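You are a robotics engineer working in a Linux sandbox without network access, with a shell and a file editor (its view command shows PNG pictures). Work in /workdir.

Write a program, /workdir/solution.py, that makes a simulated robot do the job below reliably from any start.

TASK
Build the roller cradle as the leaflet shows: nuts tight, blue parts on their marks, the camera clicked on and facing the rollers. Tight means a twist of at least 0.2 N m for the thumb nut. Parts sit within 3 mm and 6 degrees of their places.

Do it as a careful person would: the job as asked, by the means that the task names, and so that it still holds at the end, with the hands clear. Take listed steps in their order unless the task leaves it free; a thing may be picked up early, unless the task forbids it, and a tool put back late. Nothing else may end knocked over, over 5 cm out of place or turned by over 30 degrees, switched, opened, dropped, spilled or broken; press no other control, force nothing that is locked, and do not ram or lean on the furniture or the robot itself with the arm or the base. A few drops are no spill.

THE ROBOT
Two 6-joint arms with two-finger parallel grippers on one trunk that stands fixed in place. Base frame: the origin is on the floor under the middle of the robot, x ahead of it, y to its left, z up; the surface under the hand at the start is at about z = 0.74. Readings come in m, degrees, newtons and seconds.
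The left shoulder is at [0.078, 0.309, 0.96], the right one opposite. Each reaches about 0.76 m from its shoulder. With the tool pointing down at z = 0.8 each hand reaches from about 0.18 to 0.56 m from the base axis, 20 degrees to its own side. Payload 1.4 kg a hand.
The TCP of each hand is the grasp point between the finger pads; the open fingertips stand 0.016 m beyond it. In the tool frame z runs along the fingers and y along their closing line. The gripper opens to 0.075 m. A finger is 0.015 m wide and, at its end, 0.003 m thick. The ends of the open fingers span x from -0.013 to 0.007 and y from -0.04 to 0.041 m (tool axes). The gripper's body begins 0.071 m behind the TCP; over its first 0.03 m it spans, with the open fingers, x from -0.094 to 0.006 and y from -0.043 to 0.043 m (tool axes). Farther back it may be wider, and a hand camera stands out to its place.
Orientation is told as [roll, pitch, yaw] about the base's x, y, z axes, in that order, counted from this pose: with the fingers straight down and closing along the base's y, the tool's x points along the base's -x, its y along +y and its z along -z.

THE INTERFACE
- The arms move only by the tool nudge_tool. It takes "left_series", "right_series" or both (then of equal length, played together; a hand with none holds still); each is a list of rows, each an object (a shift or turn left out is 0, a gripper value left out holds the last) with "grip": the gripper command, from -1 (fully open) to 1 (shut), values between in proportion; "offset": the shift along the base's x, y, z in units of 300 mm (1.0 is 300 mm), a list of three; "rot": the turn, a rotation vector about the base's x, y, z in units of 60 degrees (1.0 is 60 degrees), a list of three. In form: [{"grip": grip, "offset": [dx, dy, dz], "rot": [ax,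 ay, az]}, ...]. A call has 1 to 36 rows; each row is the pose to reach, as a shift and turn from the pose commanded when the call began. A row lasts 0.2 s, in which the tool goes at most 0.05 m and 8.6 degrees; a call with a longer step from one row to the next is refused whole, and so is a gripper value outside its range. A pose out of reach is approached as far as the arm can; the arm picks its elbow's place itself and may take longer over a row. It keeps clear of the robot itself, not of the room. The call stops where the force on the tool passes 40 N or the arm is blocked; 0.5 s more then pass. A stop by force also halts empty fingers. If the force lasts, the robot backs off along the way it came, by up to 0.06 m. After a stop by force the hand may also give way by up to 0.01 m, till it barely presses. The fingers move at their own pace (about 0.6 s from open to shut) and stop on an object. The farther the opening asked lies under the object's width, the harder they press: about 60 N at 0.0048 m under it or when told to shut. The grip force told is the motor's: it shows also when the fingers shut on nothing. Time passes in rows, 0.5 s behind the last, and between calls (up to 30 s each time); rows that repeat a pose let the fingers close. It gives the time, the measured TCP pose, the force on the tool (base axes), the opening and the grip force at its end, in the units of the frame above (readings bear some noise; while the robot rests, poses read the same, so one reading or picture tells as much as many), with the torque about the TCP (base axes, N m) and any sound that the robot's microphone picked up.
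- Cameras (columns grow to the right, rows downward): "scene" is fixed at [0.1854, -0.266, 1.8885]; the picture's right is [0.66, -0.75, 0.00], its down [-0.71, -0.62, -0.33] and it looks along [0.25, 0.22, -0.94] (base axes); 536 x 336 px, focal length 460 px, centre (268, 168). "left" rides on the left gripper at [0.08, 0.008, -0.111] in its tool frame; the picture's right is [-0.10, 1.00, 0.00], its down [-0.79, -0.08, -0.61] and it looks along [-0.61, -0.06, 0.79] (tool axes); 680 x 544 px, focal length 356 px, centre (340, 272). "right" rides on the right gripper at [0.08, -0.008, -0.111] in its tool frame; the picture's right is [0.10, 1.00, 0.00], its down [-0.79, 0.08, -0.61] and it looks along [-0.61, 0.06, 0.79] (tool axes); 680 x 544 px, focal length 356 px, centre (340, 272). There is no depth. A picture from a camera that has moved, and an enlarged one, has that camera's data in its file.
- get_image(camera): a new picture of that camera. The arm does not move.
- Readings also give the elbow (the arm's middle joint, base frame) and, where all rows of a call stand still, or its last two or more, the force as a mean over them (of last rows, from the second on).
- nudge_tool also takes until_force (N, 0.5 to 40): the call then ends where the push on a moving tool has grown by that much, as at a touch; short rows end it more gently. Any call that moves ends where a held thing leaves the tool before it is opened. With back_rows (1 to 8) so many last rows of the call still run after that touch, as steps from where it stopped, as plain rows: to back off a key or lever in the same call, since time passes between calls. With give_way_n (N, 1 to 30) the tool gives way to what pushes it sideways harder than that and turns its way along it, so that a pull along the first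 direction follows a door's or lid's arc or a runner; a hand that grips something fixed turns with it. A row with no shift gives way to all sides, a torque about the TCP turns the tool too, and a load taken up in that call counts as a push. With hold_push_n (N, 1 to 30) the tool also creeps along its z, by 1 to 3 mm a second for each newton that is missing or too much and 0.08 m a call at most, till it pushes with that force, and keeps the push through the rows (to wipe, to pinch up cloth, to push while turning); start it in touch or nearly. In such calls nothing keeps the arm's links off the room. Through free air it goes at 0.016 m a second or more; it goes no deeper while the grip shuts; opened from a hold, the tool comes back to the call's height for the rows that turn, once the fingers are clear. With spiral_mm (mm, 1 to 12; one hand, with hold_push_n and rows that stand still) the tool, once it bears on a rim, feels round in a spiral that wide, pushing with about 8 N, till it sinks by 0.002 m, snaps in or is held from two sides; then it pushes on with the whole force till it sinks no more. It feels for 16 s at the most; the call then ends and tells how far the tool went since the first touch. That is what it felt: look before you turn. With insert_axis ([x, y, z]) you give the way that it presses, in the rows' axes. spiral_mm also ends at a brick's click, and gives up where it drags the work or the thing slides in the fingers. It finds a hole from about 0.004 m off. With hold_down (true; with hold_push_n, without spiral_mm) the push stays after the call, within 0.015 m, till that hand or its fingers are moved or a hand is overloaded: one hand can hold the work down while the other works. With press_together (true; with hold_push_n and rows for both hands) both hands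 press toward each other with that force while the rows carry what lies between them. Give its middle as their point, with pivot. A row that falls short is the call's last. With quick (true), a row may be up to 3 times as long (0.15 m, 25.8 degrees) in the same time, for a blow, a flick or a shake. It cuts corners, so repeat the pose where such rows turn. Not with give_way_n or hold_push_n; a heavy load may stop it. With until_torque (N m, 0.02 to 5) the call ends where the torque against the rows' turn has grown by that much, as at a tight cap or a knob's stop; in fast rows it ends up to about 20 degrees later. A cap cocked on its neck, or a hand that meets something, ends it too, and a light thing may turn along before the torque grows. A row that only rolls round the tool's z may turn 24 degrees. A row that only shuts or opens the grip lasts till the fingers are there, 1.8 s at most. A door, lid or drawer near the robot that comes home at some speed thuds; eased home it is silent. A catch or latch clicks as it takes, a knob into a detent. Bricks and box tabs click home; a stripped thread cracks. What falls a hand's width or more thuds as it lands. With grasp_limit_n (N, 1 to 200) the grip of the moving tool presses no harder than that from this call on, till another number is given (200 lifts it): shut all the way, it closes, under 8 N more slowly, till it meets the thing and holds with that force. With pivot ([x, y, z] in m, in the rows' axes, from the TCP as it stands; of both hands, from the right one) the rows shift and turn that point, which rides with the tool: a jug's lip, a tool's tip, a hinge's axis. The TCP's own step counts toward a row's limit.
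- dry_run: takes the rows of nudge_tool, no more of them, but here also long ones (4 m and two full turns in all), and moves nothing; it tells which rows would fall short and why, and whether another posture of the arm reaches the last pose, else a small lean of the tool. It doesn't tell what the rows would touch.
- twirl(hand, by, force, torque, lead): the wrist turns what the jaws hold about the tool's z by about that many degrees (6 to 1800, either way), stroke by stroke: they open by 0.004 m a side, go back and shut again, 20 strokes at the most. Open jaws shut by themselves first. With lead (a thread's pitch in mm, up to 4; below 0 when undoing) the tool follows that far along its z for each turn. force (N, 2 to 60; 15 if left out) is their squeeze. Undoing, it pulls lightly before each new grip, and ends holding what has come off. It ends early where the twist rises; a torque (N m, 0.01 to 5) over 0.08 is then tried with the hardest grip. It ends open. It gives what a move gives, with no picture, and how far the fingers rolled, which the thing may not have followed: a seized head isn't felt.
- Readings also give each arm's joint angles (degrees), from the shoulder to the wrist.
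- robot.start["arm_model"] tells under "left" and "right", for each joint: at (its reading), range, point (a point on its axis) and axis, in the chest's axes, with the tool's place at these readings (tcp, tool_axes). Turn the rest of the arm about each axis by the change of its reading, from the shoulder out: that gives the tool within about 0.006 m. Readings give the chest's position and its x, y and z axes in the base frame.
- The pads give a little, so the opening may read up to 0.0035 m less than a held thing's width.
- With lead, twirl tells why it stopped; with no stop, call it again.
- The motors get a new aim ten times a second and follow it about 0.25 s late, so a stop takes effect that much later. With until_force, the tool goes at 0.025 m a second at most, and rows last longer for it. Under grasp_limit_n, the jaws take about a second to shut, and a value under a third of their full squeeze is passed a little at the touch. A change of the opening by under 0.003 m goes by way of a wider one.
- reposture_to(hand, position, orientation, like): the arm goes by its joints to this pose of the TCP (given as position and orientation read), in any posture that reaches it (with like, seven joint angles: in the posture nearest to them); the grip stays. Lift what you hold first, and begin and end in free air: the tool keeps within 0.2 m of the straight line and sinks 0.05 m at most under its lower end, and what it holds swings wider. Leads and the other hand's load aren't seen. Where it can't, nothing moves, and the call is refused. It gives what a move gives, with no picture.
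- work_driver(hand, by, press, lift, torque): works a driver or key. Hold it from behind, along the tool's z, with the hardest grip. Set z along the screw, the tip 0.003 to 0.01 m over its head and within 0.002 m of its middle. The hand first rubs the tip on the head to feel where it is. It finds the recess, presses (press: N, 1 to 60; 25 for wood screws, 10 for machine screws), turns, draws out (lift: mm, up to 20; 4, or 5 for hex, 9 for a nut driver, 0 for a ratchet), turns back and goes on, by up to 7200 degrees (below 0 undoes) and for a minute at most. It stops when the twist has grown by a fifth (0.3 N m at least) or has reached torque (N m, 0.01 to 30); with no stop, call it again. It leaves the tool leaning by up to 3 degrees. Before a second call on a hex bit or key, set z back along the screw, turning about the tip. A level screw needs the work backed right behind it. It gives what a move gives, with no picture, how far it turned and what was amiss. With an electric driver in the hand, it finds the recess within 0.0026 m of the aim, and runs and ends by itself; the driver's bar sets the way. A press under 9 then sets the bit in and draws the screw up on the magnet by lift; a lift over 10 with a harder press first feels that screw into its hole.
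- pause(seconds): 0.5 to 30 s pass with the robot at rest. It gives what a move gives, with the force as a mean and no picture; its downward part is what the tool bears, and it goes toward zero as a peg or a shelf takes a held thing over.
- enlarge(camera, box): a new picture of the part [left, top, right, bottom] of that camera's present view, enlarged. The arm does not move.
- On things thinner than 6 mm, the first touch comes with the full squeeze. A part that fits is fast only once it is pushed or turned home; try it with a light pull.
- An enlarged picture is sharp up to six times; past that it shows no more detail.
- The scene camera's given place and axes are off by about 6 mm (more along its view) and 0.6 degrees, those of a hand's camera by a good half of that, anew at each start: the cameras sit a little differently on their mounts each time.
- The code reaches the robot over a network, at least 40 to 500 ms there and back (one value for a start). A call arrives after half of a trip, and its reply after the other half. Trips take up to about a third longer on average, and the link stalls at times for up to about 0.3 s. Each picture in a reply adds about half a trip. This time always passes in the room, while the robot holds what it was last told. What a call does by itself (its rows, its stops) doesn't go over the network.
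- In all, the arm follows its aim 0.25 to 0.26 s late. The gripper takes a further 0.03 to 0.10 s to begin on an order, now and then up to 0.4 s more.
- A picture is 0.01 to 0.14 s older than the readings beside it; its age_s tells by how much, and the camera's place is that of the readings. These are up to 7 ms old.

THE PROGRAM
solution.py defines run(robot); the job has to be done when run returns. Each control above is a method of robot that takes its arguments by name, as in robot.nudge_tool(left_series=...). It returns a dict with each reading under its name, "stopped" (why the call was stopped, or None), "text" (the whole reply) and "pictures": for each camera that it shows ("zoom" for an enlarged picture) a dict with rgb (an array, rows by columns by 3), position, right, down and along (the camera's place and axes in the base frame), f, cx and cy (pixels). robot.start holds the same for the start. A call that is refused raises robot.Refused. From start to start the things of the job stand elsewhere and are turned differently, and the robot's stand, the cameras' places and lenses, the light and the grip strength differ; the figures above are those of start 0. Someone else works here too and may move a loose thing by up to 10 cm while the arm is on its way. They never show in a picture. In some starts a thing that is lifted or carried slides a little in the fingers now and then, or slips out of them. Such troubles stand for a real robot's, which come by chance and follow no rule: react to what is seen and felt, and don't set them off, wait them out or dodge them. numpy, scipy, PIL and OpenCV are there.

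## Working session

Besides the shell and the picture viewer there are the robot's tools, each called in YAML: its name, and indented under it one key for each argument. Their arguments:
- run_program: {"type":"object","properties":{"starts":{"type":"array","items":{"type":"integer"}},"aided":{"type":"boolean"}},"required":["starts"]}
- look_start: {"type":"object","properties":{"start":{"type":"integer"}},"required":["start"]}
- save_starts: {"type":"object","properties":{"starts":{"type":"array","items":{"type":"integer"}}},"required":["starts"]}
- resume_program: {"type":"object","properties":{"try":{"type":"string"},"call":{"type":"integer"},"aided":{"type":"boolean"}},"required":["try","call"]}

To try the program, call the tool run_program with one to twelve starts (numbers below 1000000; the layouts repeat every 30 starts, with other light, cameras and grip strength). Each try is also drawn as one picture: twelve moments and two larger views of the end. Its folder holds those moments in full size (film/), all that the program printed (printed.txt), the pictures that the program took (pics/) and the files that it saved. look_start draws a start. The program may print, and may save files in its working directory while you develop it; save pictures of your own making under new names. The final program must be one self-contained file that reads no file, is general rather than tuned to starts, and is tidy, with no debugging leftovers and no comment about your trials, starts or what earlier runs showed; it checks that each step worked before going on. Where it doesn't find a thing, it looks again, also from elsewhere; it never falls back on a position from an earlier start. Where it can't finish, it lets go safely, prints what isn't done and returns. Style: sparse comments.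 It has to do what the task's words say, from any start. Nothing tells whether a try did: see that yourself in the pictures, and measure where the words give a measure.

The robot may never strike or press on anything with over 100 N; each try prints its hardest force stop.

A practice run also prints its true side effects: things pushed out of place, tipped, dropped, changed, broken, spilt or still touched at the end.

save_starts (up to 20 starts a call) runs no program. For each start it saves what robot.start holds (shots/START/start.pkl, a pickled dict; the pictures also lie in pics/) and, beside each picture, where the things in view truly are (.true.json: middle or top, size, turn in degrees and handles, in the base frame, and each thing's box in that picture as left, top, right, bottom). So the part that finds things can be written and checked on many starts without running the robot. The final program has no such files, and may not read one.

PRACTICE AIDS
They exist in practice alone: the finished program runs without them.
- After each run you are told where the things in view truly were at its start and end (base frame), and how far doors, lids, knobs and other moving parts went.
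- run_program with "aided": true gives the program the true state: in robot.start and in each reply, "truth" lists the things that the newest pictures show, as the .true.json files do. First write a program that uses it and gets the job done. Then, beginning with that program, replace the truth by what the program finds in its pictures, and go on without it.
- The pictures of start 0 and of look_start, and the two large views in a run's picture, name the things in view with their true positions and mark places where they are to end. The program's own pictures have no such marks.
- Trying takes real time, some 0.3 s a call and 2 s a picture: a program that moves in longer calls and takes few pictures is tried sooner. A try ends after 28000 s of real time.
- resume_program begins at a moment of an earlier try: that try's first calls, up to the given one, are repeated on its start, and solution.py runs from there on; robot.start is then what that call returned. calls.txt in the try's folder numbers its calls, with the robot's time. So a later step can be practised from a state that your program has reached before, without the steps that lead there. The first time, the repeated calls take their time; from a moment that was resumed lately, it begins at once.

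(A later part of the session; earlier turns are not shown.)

```bash
cd /workdir && cat src/j_arm.py src/k_plan.py
```

```text
# ---------------------------------------------------------------- moving a soft arm

STIFFNESS = np.array([80, 80, 80, 10, 10, 10])
FRICTION = np.array([0.2, 0.65, 0.6, 0.33, 0.4, 0.45]) * DEG
JOINT_SETS = np.array(list(itertools.product((0, 1), repeat=6))[1:])


class Trouble(Exception):
    """A step did not go as planned."""


def orientation_of(T):
    R = T[:3, :3] @ DOWN
    return [math.degrees(a) for a in (math.atan2(R[2, 1], R[2, 2]), -math.asin(R[2, 0]), math.atan2(R[1, 0], R[0, 0]))]


class Arm:
    def __init__(self, robot, side):
        self.robot, self.side, self.sign = robot, side, 1 if side == 'left' else -1
        self.home = np.array([75 * self.sign, -8, 100, 80, 0, 30 * self.sign]) * DEG
        self.q = self.read(robot.start)
        self.aim, self.play_side, self.opening = self.q, np.zeros(6), OPEN
        self.first_view = View(robot.start['pictures'][side])
        self.cal = Calibration(side, inv(forward(side, self.q)[0]) @ self.first_view.T)
        self.kicks = np.array([FRICTION, FRICTION]) * 1.1
        self.held, self.hold, self.width = None, None, 0
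        self.anchor()

    def read(self, reply):
        """Takes in the readings and gives the joint angles that agree best with them."""
        side, s = self.side, self.sign
        self.gap = reply[side + '_finger_gap']
        a, (roll, pitch, yaw) = reply[side + '_joint angles'], np.array(reply[side + '_orientation']) * DEG
        q = np.array([-s * a[0], a[1], a[3], a[4], s * (a[5] - 90), -s * a[6]]) * DEG
        T = pose(reply[side + '_position'], rot(EZ * yaw) @ rot(EY * pitch) @ rot(EX * roll) @ DOWN)
        J = jacobian(side, q) / UNITS[:, None]
        return q + np.linalg.solve(J.T @ J + np.eye(6) * 2 / DEG ** 2, J.T @ (difference(T, forward(side, q)[0]) / UNITS))

    def note(self, reply):
        q = self.read(reply)
        self.play_side = np.clip(self.play_side + (q - self.q) / (0.2 * DEG), -1, 1)
        self.cal.forget(1 - 0.97 * math.exp(-norm(q - self.q) / (40 * DEG)))
        self.q, self.text = q, reply['text']

    def anchor(self):
        """Makes the commanded pose the present one, so that it is known again."""
        T = forward(self.side, self.q)[0]
        self.aim = self.q
        try:
            self.note(self.robot.reposture_to(hand=self.side, position=T[:3, 3].tolist(), orientation=orientation_of(T)))
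        except self.robot.Refused:
            pass

    @property
    def state(self):
        return self.q, self.play_side, self.aim - self.q

    @property
    def tool(self):
        return self.cal.tool(*self.state)

    @property
    def carried(self):
        return self.tool @ self.hold

    @property
    def holding(self):
        return self.gap > max(self.width - 6 * MM, 2 * MM)

    @property
    def grasps(self):
        return inv(self.hold)[None], np.array([self.width]), np.zeros(1)

    def bodies(self):
        return arm_bodies(self.side, self.q + self.cal.x[Calibration.ZERO], self.gap)

    def send(self, aims, opening=None, **options):
        """Commands the joint angles row by row; gives the reason if the robot stopped short."""
        self.opening = self.opening if opening is None else float(np.clip(opening, 0, OPEN))
        longest = np.array([0.047, 8.1 * DEG]) * (3 if options.get('quick') else 1)
        path, todo = [(self.aim, forward(self.side, self.aim)[0])], [np.clip(q, *LIMITS.T) for q in aims][::-1]
        while todo:
            T = forward(self.side, todo[-1])[0]
            excess = (np.linalg.norm(difference(T, path[-1][1]).reshape(2, 3), axis=1) / longest).max()
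            if excess > 1:
                todo.append(path[-1][0] + (todo[-1] - path[-1][0]) / math.ceil(excess * 1.05))
            else:
                path.append((todo.pop(), T))
        for k in range(1, len(path), 36):
            steps = [difference(T, path[k - 1][1]) for _, T in path[k:k + 36]]
            rows = [{'offset': (d[:3] / 0.3).tolist(), 'rot': (d[3:] / (60 * DEG)).tolist(), 'grip': 1 - 2 * self.opening / OPEN}
                    for d in steps]
            reply = self.robot.nudge_tool(**{self.side + '_series': rows}, **options)
            self.note(reply)
            self.aim = path[k + len(rows) - 1][0]
            stopped = reply['stopped'] or 'out of reach' * ('out of reach' in reply['text'])
            if stopped:
                self.aim = self.q
                if 'now the measured one' not in reply['text']:
                    self.anchor()
                return stopped

    def move(self, aims, opening=None, **options):
        stopped = self.send(aims, opening, **options)
        if stopped:
            raise Trouble(stopped)

    def grip(self, opening, **options):
        self.send([self.aim], opening, **options)

    def pushing(self, q, force, point=PAD, torque=(0, 0, 0)):
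        """The aim at which the arm, standing at q, presses with this force through a point of the tool's frame."""
        J = lever(forward(self.side, q)[0][:3, :3] @ point) @ jacobian(self.side, q)
        return q + J.T @ np.append(force, torque) / STIFFNESS

    def twist(self, point):
        """The clockwise torque that the motors put on an upright axis through the point."""
        J = lever(point - self.tool[:3, 3]) @ jacobian(self.side, self.q)
        return -np.linalg.solve(J.T, STIFFNESS * (self.aim - self.q))[5]

    def resting(self, q):
        return self.pushing(q, EZ * self.held.kind.weight, apply(self.hold, self.held.shape.centre)) if self.held else q

    def led(self, path):
        """Aims that lead the joints along the path against their friction."""
        steps = np.diff([self.q] + list(path), axis=0)
        return [self.resting(q) + FRICTION * np.clip(d * len(path) / (0.4 * DEG), -1, 1) for q, d in zip(path, steps)]

    def glide(self, path, opening=None):
        aims = self.led(path)
        self.move(aims + [aims[-1], self.resting(path[-1])], opening)

    def joints(self, T):
        if self.cal.room(T)[1] < 0:
            raise Trouble('a place is out of reach')
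        return self.cal.joints(T)

    def line(self, T, step=12, start=None):
        start = self.tool if start is None else start
        way = difference(T, start)
        n = int(np.abs(way / UNITS * (1, 1, 1, 2, 2, 2)).max() / step) + 1
        return [self.joints(moved(start, way * (k + 1) / n)) for k in range(n)]

    def above(self, T, height):
        """Joint angles with the tool that far over T; the shoulder lifts it where a straight lift is out of reach."""
        straight = next((h for h in np.linspace(height, 0, 9) if self.cal.room(shifted(T, EZ * h))[0][2] > 28 * DEG
                         and self.cal.room(shifted(T, EZ * h))[1] > 2 * DEG), 0)
        q = self.joints(shifted(T, EZ * straight))
        q[1] -= (height - straight) / norm((T[:3, 3] - ARM_BASE[self.side])[:2])
        return q

    def rise(self, height, opening=None, step=12):
        T, n = self.tool, int(height / (step * MM)) + 1
        self.glide([self.above(T, height * (k + 1) / n) for k in range(n)], opening)

    def miss(self, T, point, allowed):
        """The error at a point of the tool's frame and how the joints change it, in units of what is allowed."""
        tool = self.tool
        scale = lever(tool[:3, :3] @ point) / (np.array(allowed) * UNITS)[:, None]
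        return scale @ difference(T, tool), scale @ jacobian(self.side, self.q)

    def settle(self, T, allowed=(0.8, 0.8, 1, 1, 1, 1), point=PAD, tries=8):
        """Taps single joints over their friction till the tool is within so many mm and degrees of T."""
        for _ in range(tries):
            miss, J = self.miss(T, point, allowed)
            if np.abs(miss).max() < 1:
                return True
            Js = J * JOINT_SETS[:, None]
            steps = np.linalg.solve(Js.transpose(0, 2, 1) @ Js + np.eye(6) / (3 * DEG) ** 2, (miss @ Js)[..., None])[..., 0]
            step = steps[np.argmin(((steps @ J.T - miss) ** 2).sum(1) + ((Js * 0.025 * DEG) ** 2).sum((1, 2)))]
            if np.abs(step).max() > 0.9 * DEG:
                self.glide([self.q + step])
                continue
            before, which = self.q, ((step > 0).astype(int), range(6))
            rest = self.resting(before + step)
            self.move([rest + np.sign(step) * self.kicks[which] + 0.5 * step, rest])
            self.kicks[which] += 0.7 * np.clip(np.sign(step) * (before + step - self.q), -0.15 * DEG, 0.2 * DEG)
            self.kicks = np.clip(self.kicks, 0.4 * FRICTION, 2.2 * FRICTION)
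        return np.abs(self.miss(T, point, allowed)[0]).max() < 1

    def picture(self, point=None, zoom=1):
        if zoom > 1:
            view = copy.copy(self.first_view)
            view.T = self.tool @ self.cal.mount
            size = np.array(view.rgb.shape[1::-1])
            corner = np.clip(view.project(point) - size / zoom / 2, 0, size - size / zoom).astype(int)
            box = corner.tolist() + (corner + size / zoom).astype(int).tolist()
            view = View(self.robot.enlarge(camera=self.side, box=box)['pictures']['zoom'])
        else:
            view = View(self.robot.get_image(camera=self.side)['pictures'][self.side])
        view.T = self.tool @ self.cal.mount
        return view


# ---------------------------------------------------------------- planning grasps and ways

# room beside each open finger, further margin (mm), cost
ROOMINESS = [(3.5, 0, 2.5), (5, 2, 0.8), (8, 5, 0)]
REGRASP = 3.5


def lean_of(T):
    return np.arctan2(-T[..., 2, 0], -T[..., 2, 2])


def strain(arm, poses):
    """The cost of holding the tool at these poses; infinite if out of reach or against the robot's deck."""
    q, room = arm.cal.room(poses)
    cost = 2 * ramp(room, 12 * DEG, 3 * DEG) + 3 * ramp(q[:, 2], 52 * DEG, 20 * DEG) + 2 * ramp(np.abs(q[:, 4]), 45 * DEG, 80 * DEG)
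    ok = (room > 3 * DEG) & (q[:, 2] > 20 * DEG) & (q[:, 2] < 160 * DEG) & (np.abs(q[:, 0]) < 95 * DEG)
    near = ok & (poses[:, 0, 3] < 0.42)
    hand = hand_points(arm.side, q[near], HAND_CORNERS)
    ok[near] = ~((DECK.distance(hand) < 0.01) | (np.linalg.norm((hand - ARM_BASE[arm.side])[..., :2], axis=-1) < 0.07)).any(1)
    return np.where(ok, cost, np.inf)


class Stance:
    """A thing at one pose, and what each of its grasps costs there for each arm.

    twist: the fingers come at it askew and turn it as they shut; sweep: through so many twins it is to be turned on.
    """

    def __init__(self, arms, kind, T, relief, lift=0.0, twist=0, sweep=0, grasps=None):
        self.kind, self.T = kind, T
        self.grasps, self.widths, costs = grasps or kind.grasps
        self.poses = poses = (T @ kind.twins)[:, None] @ self.grasps
        if twist:
            pads = poses[..., :3, :3] @ TIP
            poses[..., :3, :3] = rot(EZ * twist) @ poses[..., :3, :3]
            poses[..., :3, 3] += pads - poses[..., :3, :3] @ TIP
            costs = costs + np.where(self.widths < 26 * MM, abs(twist) / (5 * DEG), np.inf)
        twin, grasp = np.nonzero((np.abs(poses[..., 2, 1]) < 0.26) & (np.abs(lean_of(poses) - 8 * DEG) < 66 * DEG))
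        poses = poses[twin, grasp]
        cost = (np.array([np.maximum(strain(arm, poses), strain(arm, pose(EZ * lift) @ poses) if lift else 0) for arm in arms])
                + ((lean_of(poses) - 15 * DEG) / (35 * DEG)) ** 2 + 8 * np.abs(poses[:, 2, 1]) + costs[grasp] / 2)
        tightness, opening = np.full(len(poses), np.inf), np.zeros(len(poses))
        own, centred = kind.relief(T)
        for width in np.unique(self.widths):
            i = np.flatnonzero((self.widths[grasp] == width) & np.isfinite(cost).any(0))
            width = (width + 0.04 * abs(math.sin(twist))) / math.cos(twist)
            i = i[own.spares(centred @ poses[i], finger_points(width + 7 * MM), 1) & own.spares(centred @ poses[i], HAND_POINTS, 5)]
            for spare, extra, penalty in ROOMINESS:
                gap = min(width + 2 * spare * MM, OPEN)
                i = i[relief.admits(poses[i], gap, extra)]
                tightness[i], opening[i] = penalty, gap
        self.table = np.full((len(arms),) + self.poses.shape[:2], np.inf)
        self.table[:, twin, grasp] = cost + tightness
        self.table = np.max([np.roll(self.table, k, 1) for k in range(sweep + 1)], axis=0)
        self.openings = np.zeros(self.poses.shape[:2])
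        self.openings[twin, grasp] = opening
        self.costs = self.table.min(1)

    def chosen(self, a, g):
        """The thing's pose as this arm's grasp takes it, the tool's pose and the opening of the fingers."""
        twin = self.table[a, :, g].argmin()
        return self.T @ self.kind.twins[twin], self.poses[twin, g], self.openings[twin, g]


class Carry:
    """One taking up and setting down."""

    def __init__(self, arms, source, target):
        total = source.costs + target.costs
        a, g = np.unravel_index(total.argmin(), total.shape)
        self.arm, self.cost, self.end = arms[a], total[a, g], target.T
        self.grasp, self.width = source.grasps[g], source.widths[g]
        self.start, tool, self.opening = source.chosen(a, g)
        self.approach = inv(self.start) @ tool


def free_spots(world, relief, count=9):
    free = world.table & (relief.under(GRID, 4) < TABLE_Z + MM) & cv2.morphologyEx(world.bare, cv2.MORPH_CLOSE, np.ones((21, 21)))
    room = cv2.distanceTransform(free, cv2.DIST_L2, 5) * CELL
    merit = np.minimum(room, 0.075) - 0.03 * np.abs(GRID[..., 1]) - 0.1 * np.abs(GRID[..., 0] - 0.38)
    merit[(room < 0.04) | (GRID[..., 0] > 0.56) | (np.abs(GRID[..., 1]) > 0.52) | (cv2.erode(world.table, np.ones((45, 45))) == 0)] = -1
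    spots = []
    while len(spots) < count and merit.max() > 0:
        spots.append(GRID[np.unravel_index(merit.argmax(), merit.shape)])
        merit[np.linalg.norm(GRID - spots[-1], axis=-1) < 0.09] = -1
    return spots


def stopovers(world, arms, kind, relief, rests, grasps=None):
    """Stances on free places of the table."""
    stances = []
    for spot, rest in itertools.product(free_spots(world, relief), rests):
        for yaw in np.arange(0, 360 / kind.repeats(rest) - 1, 30) * DEG:
            T = standing(*spot, yaw) @ rest
            skin = apply(T, kind.shape.skin[0])
            if relief.under(skin, 12).max() < TABLE_Z + MM and world.table[cell_of(skin)].all():
                stances.append(Stance(arms, kind, T, relief, 0.02, grasps=grasps))
    return stances


def source_stance(arms, thing, relief):
    stances = [Stance(arms, thing.kind, thing.T, relief)]
    if stances[0].costs.min() > 4 and thing.kind not in (ROLLER, NUT):
        stances += [Stance(arms, thing.kind, thing.T, relief, twist=a * DEG) for a in (-36, -24, -12, 12, 24, 36)]
    return min(stances, key=lambda s: s.costs.min())


def target_stance(arms, place, goal, relief, grasps=None):
    stance = Stance(arms, place.kind, goal, relief, place.entries[0] + 0.008, sweep=5 * (place.kind is NUT), grasps=grasps)
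    stance.costs *= 1.5
    return stance


def plan_carry(world, arms, thing, place=None, goal=None):
    """The next carry on the cheapest way to the place; with no place, one that takes the thing out of the way."""
    kind, relief = thing.kind, Relief(world.bodies(thing))
    source = source_stance(arms, thing, relief)
    rests = kind.rests[:1] if (thing.T @ kind.twins)[:, 2, 2].max() > 0.9 else kind.rests
    if place is None:
        stops = stopovers(world, arms, kind, Relief(world.bodies()), rests)
        carries = [Carry(arms, source, stop) for stop in stops if norm(stop.T[:3, 3] - thing.centre) > 0.12]
        return min((c for c in carries if np.isfinite(c.cost)), key=lambda c: c.cost, default=None)
    target = target_stance(arms, place, goal, relief)
    best = Carry(arms, source, target)
    regrasp = REGRASP * (3 if kind is ROLLER else 1)
    stops = stopovers(world, arms, kind, relief, rests) if best.cost > source.costs.min() + target.costs.min() + regrasp else []
    if stops:
        costs, onward = np.array([s.costs for s in stops]), target.costs
        for _ in range(3):
            remaining = (costs + onward).min((1, 2)) + regrasp
            onward = np.minimum(onward, (costs + remaining[:, None, None]).min(0))
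        totals = (costs + source.costs).min((1, 2)) + remaining
        if totals.min() < best.cost:
            best = Carry(arms, source, stops[totals.argmin()])
    return best if np.isfinite(best.cost) else None


def plan_strokes(arms, relief, seat):
    """The arm and grasp that turn a knob farthest, where a stroke begins, and how far it goes."""
    plans = []
    for arm, lean in itertools.product(arms, range(-10, 50, 5)):
        R = rot(EY * -lean * DEG) @ DOWN
        x, _, z = (FINGERTIP @ R.T).T
        low = x[z < z.min() + 4 * MM]
        grasp = pose((-(low.min() + low.max()) / 2, 0, 43 * MM - z.min()), R)
        starts = np.array([standing(*seat[:3, 3], heading(ARM_BASE[arm.side] - seat[:3, 3]) + a * DEG) for a in range(0, 360, 5)])
        poses = starts @ grasp
        ok = (np.maximum(strain(arm, poses), strain(arm, pose(EZ * 0.012) @ poses)) < 2.4) & relief.admits(poses, 0.04, 3)
        edges = np.flatnonzero(np.diff(np.concatenate([[0], ok & (arm.cal.room(poses)[1] > 7 * DEG), [0]])))
        plans += [(min(b - a, 43) * 10 - abs(lean) + 30 * (norm(arm.q - arm.home) > 0.1), arm, grasp, starts[b - 1], (b - a - 1) * 5 * DEG) for a, b in edges.reshape(-1, 2)]
    if max((p[-1] for p in plans), default=0) < 30 * DEG:
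        raise Trouble('there is no room to turn the thumb nut')
    return max(plans, key=lambda p: p[0])[1:]


def plan_way(arm, relief, goal, opening):
    """Joint angles of a way to the goal that keeps the hand and its load off everything."""
    ends = np.array([arm.cal.tool(q)[:3, 3] for q in (arm.q, goal)])

    def clear(a, b):
        n = int(np.abs((b - a) * (1, 1, 1, 0.5, 0.5, 0.3)).max() / (1.5 * DEG)) + 2
        poses = np.array([arm.cal.tool(q) for q in np.linspace(a, b, n)])
        away = np.linalg.norm(poses[:, None, :3, 3] - ends, axis=2).min(1)
        for near, far, extra in ((0.01, 0.04, 0), (0.04, 0.09, 5), (0.09, 9, 17)):
            some = poses[(away > near) & (away <= far)]
            if not all(relief.admits(some, gap, extra).all() for gap in {arm.gap, opening or arm.gap}):
                return False
            if arm.held and not relief.spares(some @ arm.hold, arm.held.shape.skin[0], 3 + extra).all():
                return False
        return True

    def lifted(q, k):
        up = q - np.array([0, 9, 0, 0, 0, 0]) * k * DEG
        folded = up + np.array([0, -6, 9, 0, 0, 0]) * k * DEG * ramp(q[2], 110 * DEG, 60 * DEG)
        return [np.clip(v, *(LIMITS.T * 0.97)) for v in (q + (up - q) / max(k, 1), folded)] * (k > 0)

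    for i, k in sorted(itertools.product(range(5), repeat=2), key=sum):
        way = [arm.q] + lifted(arm.q, i)[i < 2:] + lifted(goal, k)[k < 2:][::-1] + [goal]
        if all(clear(a, b) for a, b in zip(way, way[1:])):
            return way[1:]
    raise Trouble('no free way for the hand')


def plan_view(arm, relief, point, distance, roll=0):
    """Joint angles from which the hand's camera looks steeply down on the point, clear of the fingers."""
    sight = arm.cal.mount[:3, 3] + distance * rot(EY * -21 * DEG)[:, 2]
    out = heading(point - ARM_BASE[arm.side])
    turns = [rot(EZ * out) @ rot(EY * -tip * DEG) @ rot(EZ * yaw * DEG) @ rot(EY * back * DEG) @ DOWN
             for tip in range(0, 61, 6) for yaw in range(-100, 101, 20) for back in (0, 15)]
    poses = np.array([pose(point - R @ sight, R) for R in turns])
    cost = (strain(arm, poses) + 5 * (poses[:, 2, :3] @ unit(sight - arm.cal.mount[:3, 3]))
            + np.abs(arm.cal.room(poses)[0][:, 5] - roll * DEG) / (40 * DEG))
    cost[~relief.admits(poses, OPEN, 17)] = np.inf
    return arm.cal.joints(poses[cost.argmin()]) if np.isfinite(cost.min()) else None
```

```bash
cd /workdir && cat src/l_eyes.py
```

```text
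# ---------------------------------------------------------------- looking

class Eyes:
    """Keeps the world and the arms' calibration in step with the pictures."""

    def __init__(self, robot):
        self.robot, self.world = robot, World()
        self.arms = [Arm(robot, 'left'), Arm(robot, 'right')]
        self.plate = None

    def travel(self, arm, q, opening=None):
        for other in self.arms:
            if other is not arm and q is not arm.home:
                self.park(other)
        way = [arm.q] + plan_way(arm, Relief(self.world.bodies(arm.held) + [(DECK, np.eye(4))]), q, opening)
        arm.glide(way[1:-1] + [way[-2] + (q - way[-2]) * share for share in (0, 0.5, 0.85, 1)], opening)

    def park(self, arm):
        if np.abs(arm.q - arm.home).max() > 3 * DEG:
            self.travel(arm, arm.home)

    def scene_view(self):
        """The scene camera's picture, pieced together from enlargements."""
        view = View(self.robot.get_image(camera='scene')['pictures']['scene'])
        size = np.array(view.rgb.shape[1::-1])
        k = int(np.clip(math.ceil(1000 * norm(view.T[:3, 3] - (0.5, 0, TABLE_Z)) / view.f), 2, 4))
        tiles, counts = np.unique(view.project(GRID[16:310:7, 30:-50:9]).reshape(-1, 2) * k // size, axis=0, return_counts=True)
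        view.rgb = cv2.resize(view.rgb, None, fx=k, fy=k, interpolation=cv2.INTER_CUBIC)
        for tile in tiles[(counts > 8) & (tiles >= 0).all(1) & (tiles < k).all(1)].astype(int):
            left, top, right, bottom = box = np.concatenate([tile * size, (tile + 1) * size])
            sharp = np.asarray(self.robot.enlarge(camera='scene', box=(box / k).tolist())['pictures']['zoom']['rgb'])
            coarse = view.rgb[top:bottom, left:right]
            coarse[:] = np.minimum(cv2.resize(sharp, size) * coarse.mean((0, 1)) / sharp.mean((0, 1)), 255)
        view.f, view.c = view.f * k, (view.c + 0.5) * k - 0.5
        return view

    def robot_bodies(self, looking=None):
        bodies = [body for arm in self.arms if arm is not looking for body in arm.bodies()]
        if looking:
            bodies += finger_bodies(looking.tool, looking.gap) + [(PALM, looking.tool)]
        return bodies

    def blockers(self, arm, *but):
        if arm and arm.held:
            arm.held.T = arm.carried
        return self.robot_bodies(arm) + [t.body for t in self.world.things if t not in but and t.kind not in (PLATE, BOARD)]

    def see_fingers(self, arm, view):
        cal, tool = arm.cal, arm.tool
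        H = np.eye(cal.x.size)[6 * cal.CAMERA:6 * cal.CAMERA + 6]
        B = -lever(-view.T[:3, 3]) @ np.kron(np.eye(2), tool[:3, :3]) @ cal.doubt(H)
        fit = Fit(view, finger_bodies(tool, arm.gap), [(B, (0, 1)), (freedom(tool[:3, 3], 0.5, 0.3), (0, 1))], [(PALM, tool)])
        if fit.search().refine().support.min() > 0.4:
            cal.learn(H, fit.x[:6], fit.cov[:6, :6])
            view.T = arm.tool @ cal.mount
        return fit

    def see(self, arm, view, things, least=0.5):
        """Fits the things and the camera's pose together; gives the first one's score, or None if it is hidden."""
        first, blockers = things[0], self.blockers(arm, *things)
        bodies = [(t.shape, self.world.settled(t)) for t in things]
        if colour_match(view, *bodies[0], blockers)[1] < (0.08 if first is self.plate else 0.2):
            return None
        freedoms = [(loose_freedom(*body, t.doubt, t.level), [k]) for k, (t, body) in enumerate(zip(things, bodies)) if t.doubt]
        if arm:
            H = arm.cal.sensitivity(*arm.state)
            freedoms.append((-lever(-arm.tool[:3, 3]) @ arm.cal.doubt(H), range(len(things))))
        fit = best_fit(view, bodies, freedoms, blockers)
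        score = fit.support[0] * ramp(colour_match(view, first.shape, fit.poses()[0], blockers)[0], 0.25, 0.6)
        if score > least:
            if arm:
                arm.cal.learn(H, fit.x[-6:], fit.cov[-6:, -6:])
                before, view.T = view.T, arm.tool @ arm.cal.mount
            for thing, T, support in zip(things, fit.poses(), fit.support):
                if thing.doubt and support > least:
                    thing.T = view.T @ inv(before) @ T if arm else T
        return score

    def see_hold(self, arm, view):
        """Finds how the held thing sits in the fingers."""
        tool, thing, blockers = arm.tool, arm.held, self.blockers(arm, arm.held)
        if not arm.holding:
            raise Trouble(f'the {thing.kind.name} has slipped')
        fits = []
        for slide in (1, 4):
            B = freedom(apply(tool, PAD), np.array([1.5 * slide, 0.6, 1.5 * slide]), np.array([1.2, 3 * slide, 1.2]), tool)
            fits.append(best_fit(view, [(thing.shape, arm.carried)], [(B, [0])], blockers))
            if fits[-1].support[0] > 0.7:
                break
        fit = max(fits, key=lambda f: f.support[0])
        if fit.support[0] < 0.4:
            raise Trouble(f'the {thing.kind.name} is not seen in the fingers')
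        arm.hold = inv(tool) @ fit.poses()[0]

    def look(self, arm, point=None, zoom=1):
        view = arm.picture(point, zoom)
        self.see(arm, view, [self.plate] + [t for t in self.world.things if t.built and view.shows(t.centre)])
        if arm.held:
            self.see_hold(arm, view)
        return view

    def review(self, arm, view, things):
        """Corrects these things by the picture, and forgets those that are plainly not there."""
        for thing in things:
            near = not arm or norm(thing.centre - view.T[:3, 3]) < 0.42
            if near and colour_match(view, *thing.body, self.blockers(arm, thing))[1] > 0.5:
                score = self.see(arm, view, [thing], 0.6 if arm else 0.5) or 0
                if score > 0.6 and arm:
                    thing.doubt, thing.score = min(thing.doubt, 3), max(thing.score, score)
                elif score < 0.4 and thing.kind.pinches and (arm and thing.score < 0.7 or bare_at(view, thing)):
                    self.world.things.remove(thing)

    def scan(self, arm, view):
        """Goes over all that a hand's picture shows."""
        world = self.world
        self.review(arm, view, [t for t in world.things if not t.built and t.kind not in (PLATE, LEAFLET)])
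        finder = Finder(world, view, self.robot_bodies(arm))
        finder.find([BOARD], 0.08, 0.012, 0.55, 2)
        finder.find_parts(0.62)
        finder.find_on_plate(0.65)
        world.unchecked *= 1 - sample(finder.unexplained, view.project(GRID)) * view.shows(GRID, 50) * (
            np.linalg.norm(GRID - view.T[:3, 3], axis=-1) < 0.42)

    def look_at(self, point, distance=0.28):
        """Brings the nearer hand's camera over the point; gives that arm, or None."""
        for arm in sorted(self.arms, key=lambda a: norm(point - ARM_BASE[a.side]) + 0.1 * norm(point - a.tool[:3, 3])):
            q = plan_view(arm, Relief(self.world.bodies()), point, distance)
            if q is not None:
                self.travel(arm, q, OPEN)
                return arm

    def scan_at(self, point, distance=0.28):
        arm = self.look_at(point, distance)
        if arm:
            self.scan(arm, self.look(arm))
        self.world.unchecked[np.linalg.norm((GRID - point) * FLAT, axis=-1) < 0.06] = 0

    def calibrate(self, arm):
        for x, distance, roll in ((60, 0.3, 0), (0, 0.26, 70), (110, 0.24, -70), (60, 0.22, 20)):
            point = apply(self.plate.T, -EX * arm.sign * x * MM)
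            q = plan_view(arm, Relief(self.world.bodies()), point, distance, roll * arm.sign)
            if q is not None:
                self.travel(arm, q, 0.05)
                view = arm.picture()
                self.see_fingers(arm, view)
                self.see(arm, view, [self.plate])
                if roll == 20:
                    self.scan(arm, view)

    def overview(self):
        for arm in self.arms:
            self.park(arm)
        world, view = self.world, self.scene_view()
        finder = Finder(world, view, self.robot_bodies())
        finder.find_furniture()
        if world.lacking([PLATE]):
            raise Trouble('the plate is not found')
        if self.plate is None:
            self.plate = world.all(PLATE)[0]
            T = PLATE.nearest_twin(self.plate.T, standing(0, 0, 0, -math.pi / 2))
            self.plate.T, self.plate.doubt = standing(*T[:2, 3], PLATE_TOP, heading(T[:, 0])), 0
        for thing in [t for t in world.things if t.kind.pinches and not t.built and bare_at(view, t)]:
            world.things.remove(thing)
        finder = Finder(world, view, self.robot_bodies())
        finder.find_parts()
        known = Finder(world, view, []).unexplained
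        world.unchecked = cv2.erode(np.where(view.shows(GRID), sample(known * (1 - view.colours[..., WOOD]), view.project(GRID)), 1), None)

    def search(self, kinds):
        """Looks closely at what is only roughly known and, while one of these kinds lacks, at what is not yet seen."""
        world, tried = self.world, []
        reach = np.min([np.linalg.norm((GRID - base) * FLAT, axis=-1) for base in ARM_BASE.values()], axis=0)
        likely = (reach < 0.77) & (GRID[..., 0] > 0.19) & (np.abs(GRID[..., 1]) < 0.62)
        for _ in range(24):
            hand = max(self.arms, key=lambda a: norm(a.q - a.home)).tool[:3, 3]
            rough = [t for t in world.things if t.doubt > 3 and t.kind is not LEAFLET and t not in tried]
            unseen = world.unchecked * likely * (0.3 + world.table) * (Relief(world.bodies()).under(GRID, 4) < PLATE_TOP + MM)
            unseen = cv2.GaussianBlur(unseen, (0, 0), 12)
            if rough:
                tried.append(min(rough, key=lambda t: norm(t.centre - hand)))
                self.scan_at(np.mean([t.centre for t in rough if norm(t.centre - tried[-1].centre) < 0.17], axis=0))
            elif world.lacking(kinds) and unseen.max() > 0.02:
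                self.scan_at(GRID[np.unravel_index(unseen.argmax(), unseen.shape)])
            else:
                return

    def survey(self):
        self.overview()
        for arm in self.arms:
            self.calibrate(arm)
        self.search(PARTS)
```

```bash
cd /workdir && cat src/m_job.py; cat dev.py lg.sh ed.py
```

```text
# ---------------------------------------------------------------- handling parts

def clearance(thing, tool):
    """How far the tool must rise for its fingertips to be level with the thing's top."""
    return max(apply(thing.T, thing.shape.corners)[:, 2].max() - apply(tool, finger_points(0))[:, 2].min(), 0)


class Hands(Eyes):
    def find_again(self, arm, view, thing, least):
        if (self.see(arm, view, [thing], least) or 0) < least:
            self.world.things.remove(thing)
            self.lost = thing.centre
            raise Trouble(f'the {thing.kind.name} is not where it was')

    def pick(self, thing, carry):
        arm, kind, world = carry.arm, thing.kind, self.world

        def grasp():
            return kind.nearest_twin(thing.T, carry.start) @ carry.approach

        height = clearance(thing, grasp())
        self.travel(arm, arm.above(grasp(), height + 0.025), carry.opening)
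        view = self.look(arm)
        self.find_again(arm, view, thing, 0.5)
        self.review(arm, view, [t for t in world.things if t.kind.pinches and not t.built and 0 < norm(t.centre - thing.centre) < 0.15])
        if not Relief(world.bodies(thing)).admits(shifted(grasp(), EZ * 0.003)[None], carry.opening - MM)[0]:
            raise Trouble(f'something stands too near the {kind.name}')
        arm.glide([arm.above(grasp(), height + 0.005)])
        slack = np.clip((carry.opening - carry.width) / MM / 8, 0.6, 2)
        arm.settle(arm.cal.tool(arm.above(grasp(), height + 0.003)), (slack, slack, 2.5, 1.5, 1.5, 1.5))
        arm.glide([arm.above(grasp(), h) for h in np.linspace(height, 0.002, int(height / 0.008) + 2)[1:]])
        self.find_again(arm, self.look(arm, thing.centre, 1.5), thing, 0.4)
        arm.settle(grasp())
        before = inv(arm.tool) @ kind.nearest_twin(thing.T, carry.start)
        arm.grip(0)
        if not -4.5 * MM < arm.gap - carry.width < 2 * MM or arm.gap < 2 * MM:
            arm.grip(carry.opening)
            raise Trouble(f'the {kind.name} is not gripped')
        slide = difference(before @ carry.approach, np.eye(4)) * (1, 0, 1, 0, 1, 0)
        arm.held, arm.hold, arm.width = thing, moved(np.eye(4), slide) @ inv(carry.grasp), carry.width
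        low = arm.tool[2, 3]
        arm.rise(0.04)
        if arm.tool[2, 3] < low + 0.02:
            self.let_go(arm, carry.opening)
            raise Trouble(f'the {kind.name} is stuck')
        self.look(arm, apply(arm.carried, thing.shape.centre), 1 if kind is RAIL else 1.8)

    def press(self, arm, T, force):
        """Lowers the held thing toward T and gives how far it stays above that."""
        path = arm.line(T @ inv(arm.hold), 3)
        arm.move(arm.led(path) + [arm.pushing(path[-1], force, arm.hold[:3, 3])] * 2)
        return (arm.carried - T)[2, 3]

    def let_go(self, arm, opening):
        thing = arm.held
        thing.T, arm.held = arm.carried, None
        arm.move([arm.q])
        arm.grip(opening)
        arm.rise(clearance(thing, arm.tool) + 0.02, step=8)

    def set_down(self, arm, T=None):
        """Puts the held thing on the table, at T if the hold allows that."""
        thing, world = arm.held, self.world
        relief = Relief(world.bodies(thing))
        stances = [] if T is None else [Stance([arm], thing.kind, T, relief, grasps=arm.grasps)]
        if not stances or np.isinf(stances[0].costs.min()):
            stances = stopovers(world, [arm], thing.kind, relief, thing.kind.rests, arm.grasps)
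        best = min(stances, key=lambda s: s.costs.min() + 9 * (s.T[2, 2] < 0.9), default=None)
        if best is None or np.isinf(best.costs.min()):
            raise Trouble(f'there is no free place for the {thing.kind.name}')
        T, tool, opening = best.chosen(0, 0)
        self.travel(arm, arm.above(tool, 0.025))
        self.look(arm)
        arm.glide(arm.line(shifted(T, EZ * 0.007) @ inv(arm.hold), 6))
        self.press(arm, shifted(T, -EZ * MM), -EZ * 2)
        self.let_go(arm, opening)
        thing.T, thing.level, thing.doubt = T, True, 3.0
        self.find_again(arm, self.look(arm), thing, 0.5)

    def align(self, arm, goal, height, zoom=1.8, limits=(0.5, 0.5, 1, 1, 1, 0.7)):
        """Holds the thing so far above its goal, by sight."""
        for _ in range(5):
            self.look(arm, apply(goal(), EZ * (height + 0.01)), zoom)
            T, point = shifted(goal(), EZ * height) @ inv(arm.hold), arm.hold[:3, 3]
            if np.abs(arm.miss(T, point, limits)[0]).max() < 1.4:
                return
            arm.settle(T, limits, point)

    def insert(self, arm, place, goal, rest=0.0):
        """Brings the held thing down till it is `rest` above its goal."""
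        for _ in range(5):
            self.align(arm, goal, place.entries[0] + 0.002)
            for entry in place.entries:
                if (arm.carried - goal())[2, 3] > entry + 0.005:
                    arm.glide(arm.line(shifted(goal(), EZ * (entry + 0.002)) @ inv(arm.hold), 3))
                arm.settle(shifted(goal(), EZ * (entry - 0.003)) @ inv(arm.hold), (0.7, 0.7, 1.5, 1.5, 1.5, 1), arm.hold[:3, 3], 3)
            if self.press(arm, shifted(goal(), EZ * rest), -EZ * 3) < 0.002:
                return
            arm.rise(max(place.entries[0] + 0.004 - (arm.carried - goal())[2, 3], 0.003))
        raise Trouble(f'the {place.kind.name} does not go in')

    def insert_rail(self, arm, place, goal):
        """The rail is tipped so that one edge dips between the brackets, laid against them and righted."""
        def tipped(angle):
            return turned(goal(), goal()[:3, 0] * -angle * DEG, apply(goal(), EY * 10 * MM))

        point, top, side = arm.hold[:3, 3], place.entries[0], goal()[:3, 1]
        for _ in range(4):
            self.align(arm, lambda: shifted(tipped(18), -side * 0.003), top + 0.003, 1, (0.8, 0.8, 1, 0.4, 0.6, 0.4))
            for angle, height, force in ((18, top - 0.006, -EZ * 2), (18, top - 0.006, side * 2 - EZ * 2),
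                                         (9, top - 0.005, side * 2 - EZ * 2), (0, top - 0.008, side - EZ * 3)):
                self.press(arm, shifted(tipped(angle), EZ * height - side * 0.003 * (force @ side < 0.5)), force)
            self.look(arm)
            if (arm.carried - goal())[2, 3] < top - 0.005:
                self.press(arm, shifted(goal(), EZ * 0.018), -EZ * 0)
                self.align(arm, goal, place.entries[1] + 0.002, 1, (2, 0.5, 1.2, 0.6, 3, 2))
                if self.press(arm, goal(), -EZ * 6) < 0.0015:
                    return
            arm.rise(top + 0.012 - (arm.carried - goal())[2, 3])
        raise Trouble('the rail does not go in')

    def click(self, arm, goal):
        for force in (6, 10, 14, 18, 23, 28):
            arm.move([arm.pushing(arm.joints(goal() @ inv(arm.hold)), -EZ * force, arm.hold[:3, 3])] * 2)
            if 'click' in arm.text:
                return
        raise Trouble('the camera does not click')

    def stroke(self, arm, seat, grasp, angles, heights, force=0, trim=0, **options):
        path = [arm.joints(shifted(turned(seat, -EZ * a), EZ * h) @ grasp) for a, h in zip(angles, heights)]
        aims = [arm.pushing(q, EZ * force) for q in arm.led(path)]
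        return arm.send(aims[:-1] + [aims[-1] + trim] * 2 + [path[-1]], **options)

    def start_nut(self, arm, seat):
        angles = np.linspace(0, 70, 10)[1:] * DEG
        arm.grip(LIGHT_GRIP)
        self.stroke(arm, seat, inv(arm.hold), angles, THREAD - angles * LEAD, -3)
        self.let_go(arm, WIDE_GRIP)

    def screw(self, nut, seat):
        """Runs the thumb nut down its stud, stroke by stroke, with a grip that slips before the thread suffers."""
        arm, grasp, seat, span = plan_strokes(self.arms, Relief(self.world.bodies(nut)), seat)
        nut.T, nut.level, nut.doubt = shifted(seat, EZ * (nut.T - seat)[2, 3]), False, 1.5
        self.travel(arm, arm.above(nut.T @ grasp, 0.02), WIDE_GRIP)
        angles, trim, seated = np.linspace(0, span, int(span / (16 * DEG)) + 2), np.zeros(6), False
        for k in range(int(1.5 * THREAD / LEAD / span) + 4):
            if k % 3 == 0 or seated:
                self.find_again(arm, self.look(arm, nut.centre, 1.8), nut, 0.45)
            height = (nut.T - seat)[2, 3]
            arm.settle(shifted(seat, EZ * height) @ grasp, (1.5, 1.5, 1.3, 2, 2, 5))
            if seated and height < 0.8 * MM:
                if self.tighten(arm, seat, grasp, span):
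                    arm.held, arm.hold = nut, inv(arm.tool) @ seat
                    self.let_go(arm, WIDE_GRIP)
                    return arm
            else:
                arm.grip(LIGHT_GRIP)
                pace = {'quick': True} if height > span * LEAD + 0.5 * MM else {'until_torque': 0.1}
                seated = self.stroke(arm, seat, grasp, angles[1:], np.maximum(height - angles[1:] * LEAD, 0), **pace)
                seated = seated or height < span * LEAD
            back = angles[angles < (heading(seat[:, 0]) - heading((arm.tool @ inv(grasp))[:, 0]) + 0.1) % (2 * math.pi)][::-1]
            height = max(height - back[0] * LEAD, 0)
            nut.T = shifted(seat, EZ * height)
            arm.grip(WIDE_GRIP)
            self.stroke(arm, seat, grasp, back, height + 0.001 + 0.004 * ramp(back, 0, 0.8), trim=trim, quick=True)
            trim = np.clip(trim + 0.6 * (arm.joints(nut.T @ grasp) - arm.q), -DEG, DEG)
        raise Trouble('the thumb nut does not run down')

    def tighten(self, arm, seat, grasp, span):
        arm.grip(0)
        for angle in np.arange(8 * DEG, min(span, 90 * DEG), 4 * DEG):
            arm.move([arm.joints(turned(seat, -EZ * angle) @ grasp)] * 2)
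            if arm.twist(seat[:3, 3]) > TIGHT:
                return True


# ---------------------------------------------------------------- the job

class Job(Hands):
    def __init__(self, robot):
        super().__init__(robot)
        self.steps, self.lost = leaflet_steps(), None

    def choose(self, places):
        """The loose thing that suits the first of these places best, with the others in mind."""
        world, kind = self.world, places[0].kind
        things = [t for t in world.all(kind) if not t.built]
        if not things:
            raise Trouble(f'no loose {kind.name} is found')
        sources = [Stance(self.arms, kind, t.T, Relief(world.bodies(t))).costs for t in things]
        relief = Relief(world.bodies(*things))
        targets = [Stance(self.arms, kind, p.goal(self.plate), relief).costs for p in places if p.kind is kind][:len(things)]
        costs = np.array([[min((s + t).min(), min(s.min(), 20) + min(t.min(), 20) + 2 * REGRASP) for s in sources] for t in targets])
        costs[0] *= 1.1
        return things[min(itertools.permutations(range(len(things))), key=lambda p: sum(c[i] for c, i in zip(costs, p)))[0]]

    def obstacle(self, thing, place):
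        """A loose part that is in the way of taking the thing to its place."""
        world, goal = self.world, place.goal(self.plate)
        loose = [t for t in world.things if t.kind.pinches and not t.built and t is not thing and t.kind is not ROLLER]
        for other in loose:
            if not Relief([other.body]).spares(goal[None], thing.shape.skin[0], 8, -2)[0]:
                return other

        def cost(*gone):
            relief = Relief(world.bodies(thing, *gone))
            return (min(source_stance(self.arms, thing, relief).costs.min(), 30)
                    + min(target_stance(self.arms, place, goal, relief).costs.min(), 30))

        near = [t for t in loose if min(norm(t.centre - p) for p in (thing.centre, goal[:3, 3])) < 0.2 + t.shape.radius]
        if near and cost() > cost(*near) + 6:
            return min(near, key=lambda t: cost(t) - cost(*[o for o in near if o is not t]))

    def seat(self, arm, place):
        thing, kind = arm.held, place.kind
        stance = target_stance([arm], place, place.goal(self.plate), Relief(self.world.bodies(thing)), arm.grasps)
        if np.isinf(stance.costs.min()):
            raise Trouble(f'the {kind.name} sits badly in the fingers')
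        end, tool, opening = stance.chosen(0, 0)

        def goal():
            return kind.nearest_twin(place.goal(self.plate), end)

        self.travel(arm, arm.above(tool, place.entries[0] + 0.015))
        if kind is RAIL:
            self.insert_rail(arm, place, goal)
        else:
            self.insert(arm, place, goal, {NUT: THREAD, CAMERA: 0.004}.get(kind, 0))
        if kind is NUT:
            return self.start_nut(arm, goal())
        if kind is BRACKET:
            self.press(arm, goal(), goal()[:3, 1] * 2 - EZ * 1.5)
        if kind is CAMERA:
            self.click(arm, goal)
        self.let_go(arm, opening)
        self.accept(arm, thing, place)

    def accept(self, arm, thing, place):
        goal = place.kind.nearest_twin(place.goal(self.plate), thing.T)
        thing.T, thing.level, thing.doubt = goal, False, 1.5
        self.find_again(arm, self.look(arm, thing.centre, 1 if place.kind is RAIL else 1.6), thing, 0.45)
        if norm(thing.T[:3, 3] - goal[:3, 3]) > 0.0025:
            raise Trouble(f'the {place.kind.name} is not in its place')
        thing.built, thing.level, thing.doubt, place.thing = True, True, 0.7, thing

    def recover(self):
        """Frees the hands and looks for what was lost."""
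        for arm in self.arms:
            if arm.held and not arm.holding:
                self.lost = arm.carried[:3, 3] * FLAT + EZ * PLATE_TOP
                self.world.things.remove(arm.held)
                arm.held = None
            if arm.tool[2, 3] < TABLE_Z + 0.15:
                arm.rise(0.05)
            if arm.held:
                self.set_down(arm)
        if self.lost is not None:
            lost, self.lost = self.lost, None
            self.scan_at(lost)
        if self.world.lacking(PARTS):
            self.overview()
            self.search(PARTS)

    def build(self, places):
        place, reason = places[0], None
        for _ in range(10):
            try:
                if reason:
                    self.recover()
                reason, goal = None, place.goal(self.plate)
                for nut in self.world.all(NUT):
                    if place.kind is NUT and norm(nut.T[:3, 3] - goal[:3, 3]) < THREAD + 0.003:
                        return self.accept(self.screw(nut, goal), nut, place)
                thing = self.choose(places)
                obstacle = self.obstacle(thing, place)
                carry = plan_carry(self.world, self.arms, *([obstacle] if obstacle else [thing, place, goal]))
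                if carry is None:
                    self.lost = (obstacle or thing).centre
                    raise Trouble(f'no grasp reaches the {(obstacle or thing).kind.name}')
                self.pick(obstacle or thing, carry)
                if carry.end is goal:
                    self.seat(carry.arm, place)
                else:
                    self.set_down(carry.arm, carry.end)
                if place.thing:
                    return
            except Trouble as trouble:
                reason = trouble
        raise reason or Trouble(f'the {place.kind.name} can not be brought to its place')
# dev harness: logging, overlays, checkpoints
import sys, os, io, time, pickle, traceback, functools
os.environ['OPENBLAS_NUM_THREADS']='1'
import lib
from lib import *
cv2.setNumThreads(1)
S=type('S',(),{})(); S.n=0; S.t=0; S.pic=0; S.depth=0; S.job=None; S.f=None; S.truth=None; S.ck=0
def log(*a):
    if S.f is None: S.f=open('log.txt','a',buffering=1)
    print('%4d %6.1f %s'%(S.n,S.t,' '*S.depth)+' '.join(str(x) for x in a),file=S.f)
def f1(v,n=1): return '['+' '.join('%.*f'%(n,x) for x in np.ravel(v))+']'
class Rob:
    def __init__(s,r): s.r=r; s.start=r.start; s.Refused=r.Refused
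    def __getattr__(s,name):
        f=getattr(s.r,name)
        def g(**k):
            S.n+=1
            try: r=f(**k)
            except s.Refused as e: log('REFUSED',name,e); raise
            S.t=r.get('t',S.t) or S.t; S.last=r
            if r.get('truth'): S.truth=r['truth']
            if name in('get_image','enlarge'): S.pic+=1
            else:
                h=k.get('hand') or ('left' if 'left_series' in k else 'right')
                x=[l for l in r['text'].replace('\n','. ').split('. ') if any(w in l.lower() for w in('sound','heard','click','thud','crack','reach'))]
                log('.',name[:5],h[0],len(k.get(h+'_series',())),f1(np.array(r[h+'_position'])*1e3),'F',f1(r[h+'_force'],0),'Tz %.2f'%r[h+'_ft_torque'][2],'gap %.1f %.0fN'%(r[h+'_finger_gap']*1e3,r[h+'_gripper_force']),'STOP '+r['stopped'] if r['stopped'] else '',*x)
            return r
        return g
def show(x):
    if isinstance(x,Thing): return '<%s %s>'%(x.kind.name,f1(x.centre*1e3,0))
    if isinstance(x,Place): return '<at %s %s>'%(x.kind.name,f1(x.local[:2,3]*1e3,0))
    if isinstance(x,Arm): return x.side
    if isinstance(x,Carry): return '<carry %s %.1f w%.0f o%.0f lean %.0f to %s>'%(x.arm.side,x.cost,x.width*1e3,x.opening*1e3,lean_of(x.start@x.grasp)/DEG,f1(x.end[:3,3]*1e3,0))
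    if isinstance(x,(float,np.floating)): return '%.4g'%x
    if isinstance(x,(bool,np.bool_,int,str)): return str(x)
    if isinstance(x,(tuple,list)) and x and isinstance(x[0],(Thing,Carry,Place)): return show(x[0])
    return ''
def trace(o,*names):
    for n in names:
        if not hasattr(o,n): continue
        def mk(f,n):
            def g(*a,**k):
                log('>',n,*[s for s in map(show,a) if s]); S.depth+=1; c=time.process_time()
                try: r=f(*a,**k)
                except Trouble as e:
                    if not hasattr(e,'told'): e.told=1; log('TROUBLE',e); S.troubles.append('%d %s'%(S.n,str(e)[:40]))
                    if len(S.troubles)>S.limit: raise Enough()
                    raise
                finally: S.depth-=1
                c=time.process_time()-c
                if show(r) or c>3: log('<',n,show(r),'cpu %.0f'%c if c>3 else '')
                return r
            return g
        setattr(o,n,mk(getattr(o,n),n))
KINDS=PARTS+[PLATE,LEAFLET,BOARD,RACK,FULL_RACK]
def nm(s): return next((k.name.split()[-1] for k in KINDS if k.shape is s),'?')
_bf=lib.best_fit
def bf(view,bodies,freedoms,blockers,*a,**k):
    fit=_bf(view,bodies,freedoms,blockers,*a,**k); n=nm(bodies[0][0])
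    os.makedirs('o',exist_ok=True); cv2.imwrite('o/%04d_%s.jpg'%(S.n,n),draw(fit)[...,::-1],[cv2.IMWRITE_JPEG_QUALITY,90])
    c=pose(bodies[0][0].centre) if n!='plate' else inv(bodies[0][1])@view.T@pose(EZ*.15)
    log('fit',n,'sup %.2f seen %d'%(fit.support[0],fit.seen[0]),'d',f1(difference(fit.poses()[0]@c,bodies[0][1]@c)/UNITS),'x2 %.0f'%(fit.x@fit.x))
    return fit
lib.best_fit=bf
_st=Arm.settle
def st(self,T,allowed=(0.8,0.8,1,1,1,1),point=PAD,*a,**k):
    n=S.n; m0=self.miss(T,point,np.ones(6))[0]; r=_st(self,T,allowed,point,*a,**k); log('settle',S.n-n,f1(m0),'->',f1(self.miss(T,point,np.ones(6))[0]),'' if r else 'FAIL'); return r
Arm.settle=st
_pic=Arm.picture
def pic(self,*a,**k):
    v=_pic(self,*a,**k); os.makedirs('s',exist_ok=True)
    with open('s/%04d.pkl'%S.n,'wb') as f:
        w=S.job.world; b,t=w.bare,w.table; w.bare,w.table=np.packbits(b),np.packbits(t)
        Pk(f).dump((S.job,self.side,v.T,v.f,v.c,cv2.imencode('.jpg',v.rgb,[cv2.IMWRITE_JPEG_QUALITY,97,cv2.IMWRITE_JPEG_SAMPLING_FACTOR,0x111111])[1])); w.bare,w.table=b,t
    return v
Arm.picture=pic
class Pk(pickle.Pickler):
    def persistent_id(s,o):
        if isinstance(o,Rob): return 'r'
        if isinstance(o,Kind): return 'k%d'%KINDS.index(o)
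        if isinstance(o,Shape): return 's%d'%[k.shape for k in KINDS].index(o)
def load(path,robot=None):
    class U(pickle.Unpickler):
        def persistent_load(s,p): return robot if p=='r' else KINDS[int(p[1:])] if p[0]=='k' else KINDS[int(p[1:])].shape
    return U(open(path,'rb')).load()
def snap(run,n):
    job,side,T,f,c,jpg=load(glob.glob('/workdir/runs/%s/s/%04d.pkl'%(run,n))[0]); v=View.__new__(View); v.T,v.f,v.c,v.rgb=T,f,c,cv2.imdecode(jpg,1)
    w=job.world; w.bare,w.table=[np.unpackbits(x).reshape(GRID.shape[:2]) for x in (w.bare,w.table)]
    return job,job.arms[side=='right'],v
def checkpoint(extra=None):
    with open('ck%04d.pkl'%S.n,'wb') as f: Pk(f).dump((S.job,extra))
    log('CHECKPOINT',S.n)
trace(Job,'survey','calibrate','choose','pick','bring','align','press','let_go','seat','build','travel','set_down','recover','screw','stroke','tighten','search','inspect','click','clear','fetch','insert','insert_rail','overview','scan_at','obstacle')
trace(Arm,'twist')
trace(lib,'plan_carry')
class Enough(BaseException): pass
S.limit=6; S.troubles=[]
def full(job,x=None,upto=9):
    if job.plate is None: job.survey(); log('world',*['%s%.0f/%.0f'%(show(t),t.score*100,t.doubt) for t in job.world.things],'lack',[k.name for k in job.world.lacking(KINDS[:-1])]); checkpoint()
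    for step in job.steps[:upto]:
        for i,p in enumerate(step):
            if not p.thing: job.build(step[i:]); log('BUILT',show(p),f1(difference(inv(job.plate.T)@p.thing.T,inv(job.plate.T)@p.kind.nearest_twin(p.goal(job.plate),p.thing.T))/UNITS)); checkpoint()
    for a in job.arms: job.park(a)
    print('DONE',end=' ')
def main(robot,fn,ck=None):
    r=Rob(robot); t0=time.time()
    try:
        if ck: S.job,extra=load(glob.glob('/workdir/runs/'+ck)[0],r); S.n=int(ck[-8:-4])
        else:
            S.job,extra=Job(r),None
            for a in S.job.arms: a.first_view.rgb=np.zeros(a.first_view.rgb.shape[:2]+(0,),np.uint8)
        fn(S.job,extra)
    except (Exception,Enough): log(traceback.format_exc()); print(traceback.format_exc()[-100:].strip())
    print(S.troubles,end=' ')
    print('calls',S.n,'pics',S.pic,'t %.0f real %.0f cpu %.0f'%(S.t,time.time()-t0,time.process_time()))
#!/bin/bash
# lg.sh RUNGLOB FROM TO [all]
awk -v a=$2 -v b=$3 '$1+0>=a && $1+0<=b' /workdir/runs/$1/log.txt | grep -v "> travel\|> choose\|> obstacle\|> plan_carry\|CHECKP" | if [ -z "$4" ]; then grep -v " \. nudge.*N $\|fit plate sup 0.[89]"; else cat; fi | sed 's/  */ /g' | cut -c1-${W:-170}
def sub(f,*pairs):
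    f='/workdir/'+f; s=open(f).read()
    for a,b in zip(pairs[::2],pairs[1::2]):
        if isinstance(a,tuple):
            assert s.count(a[0])==1,(f,a[0],s.count(a[0])); i=s.index(a[0]); j=s.index(a[1],i+1) if a[1] else len(s); s=s[:i]+b+s[j:]
        else:
            assert s.count(a)==1,(f,a,s.count(a)); s=s.replace(a,b)
    open(f,'w').write(s)
```

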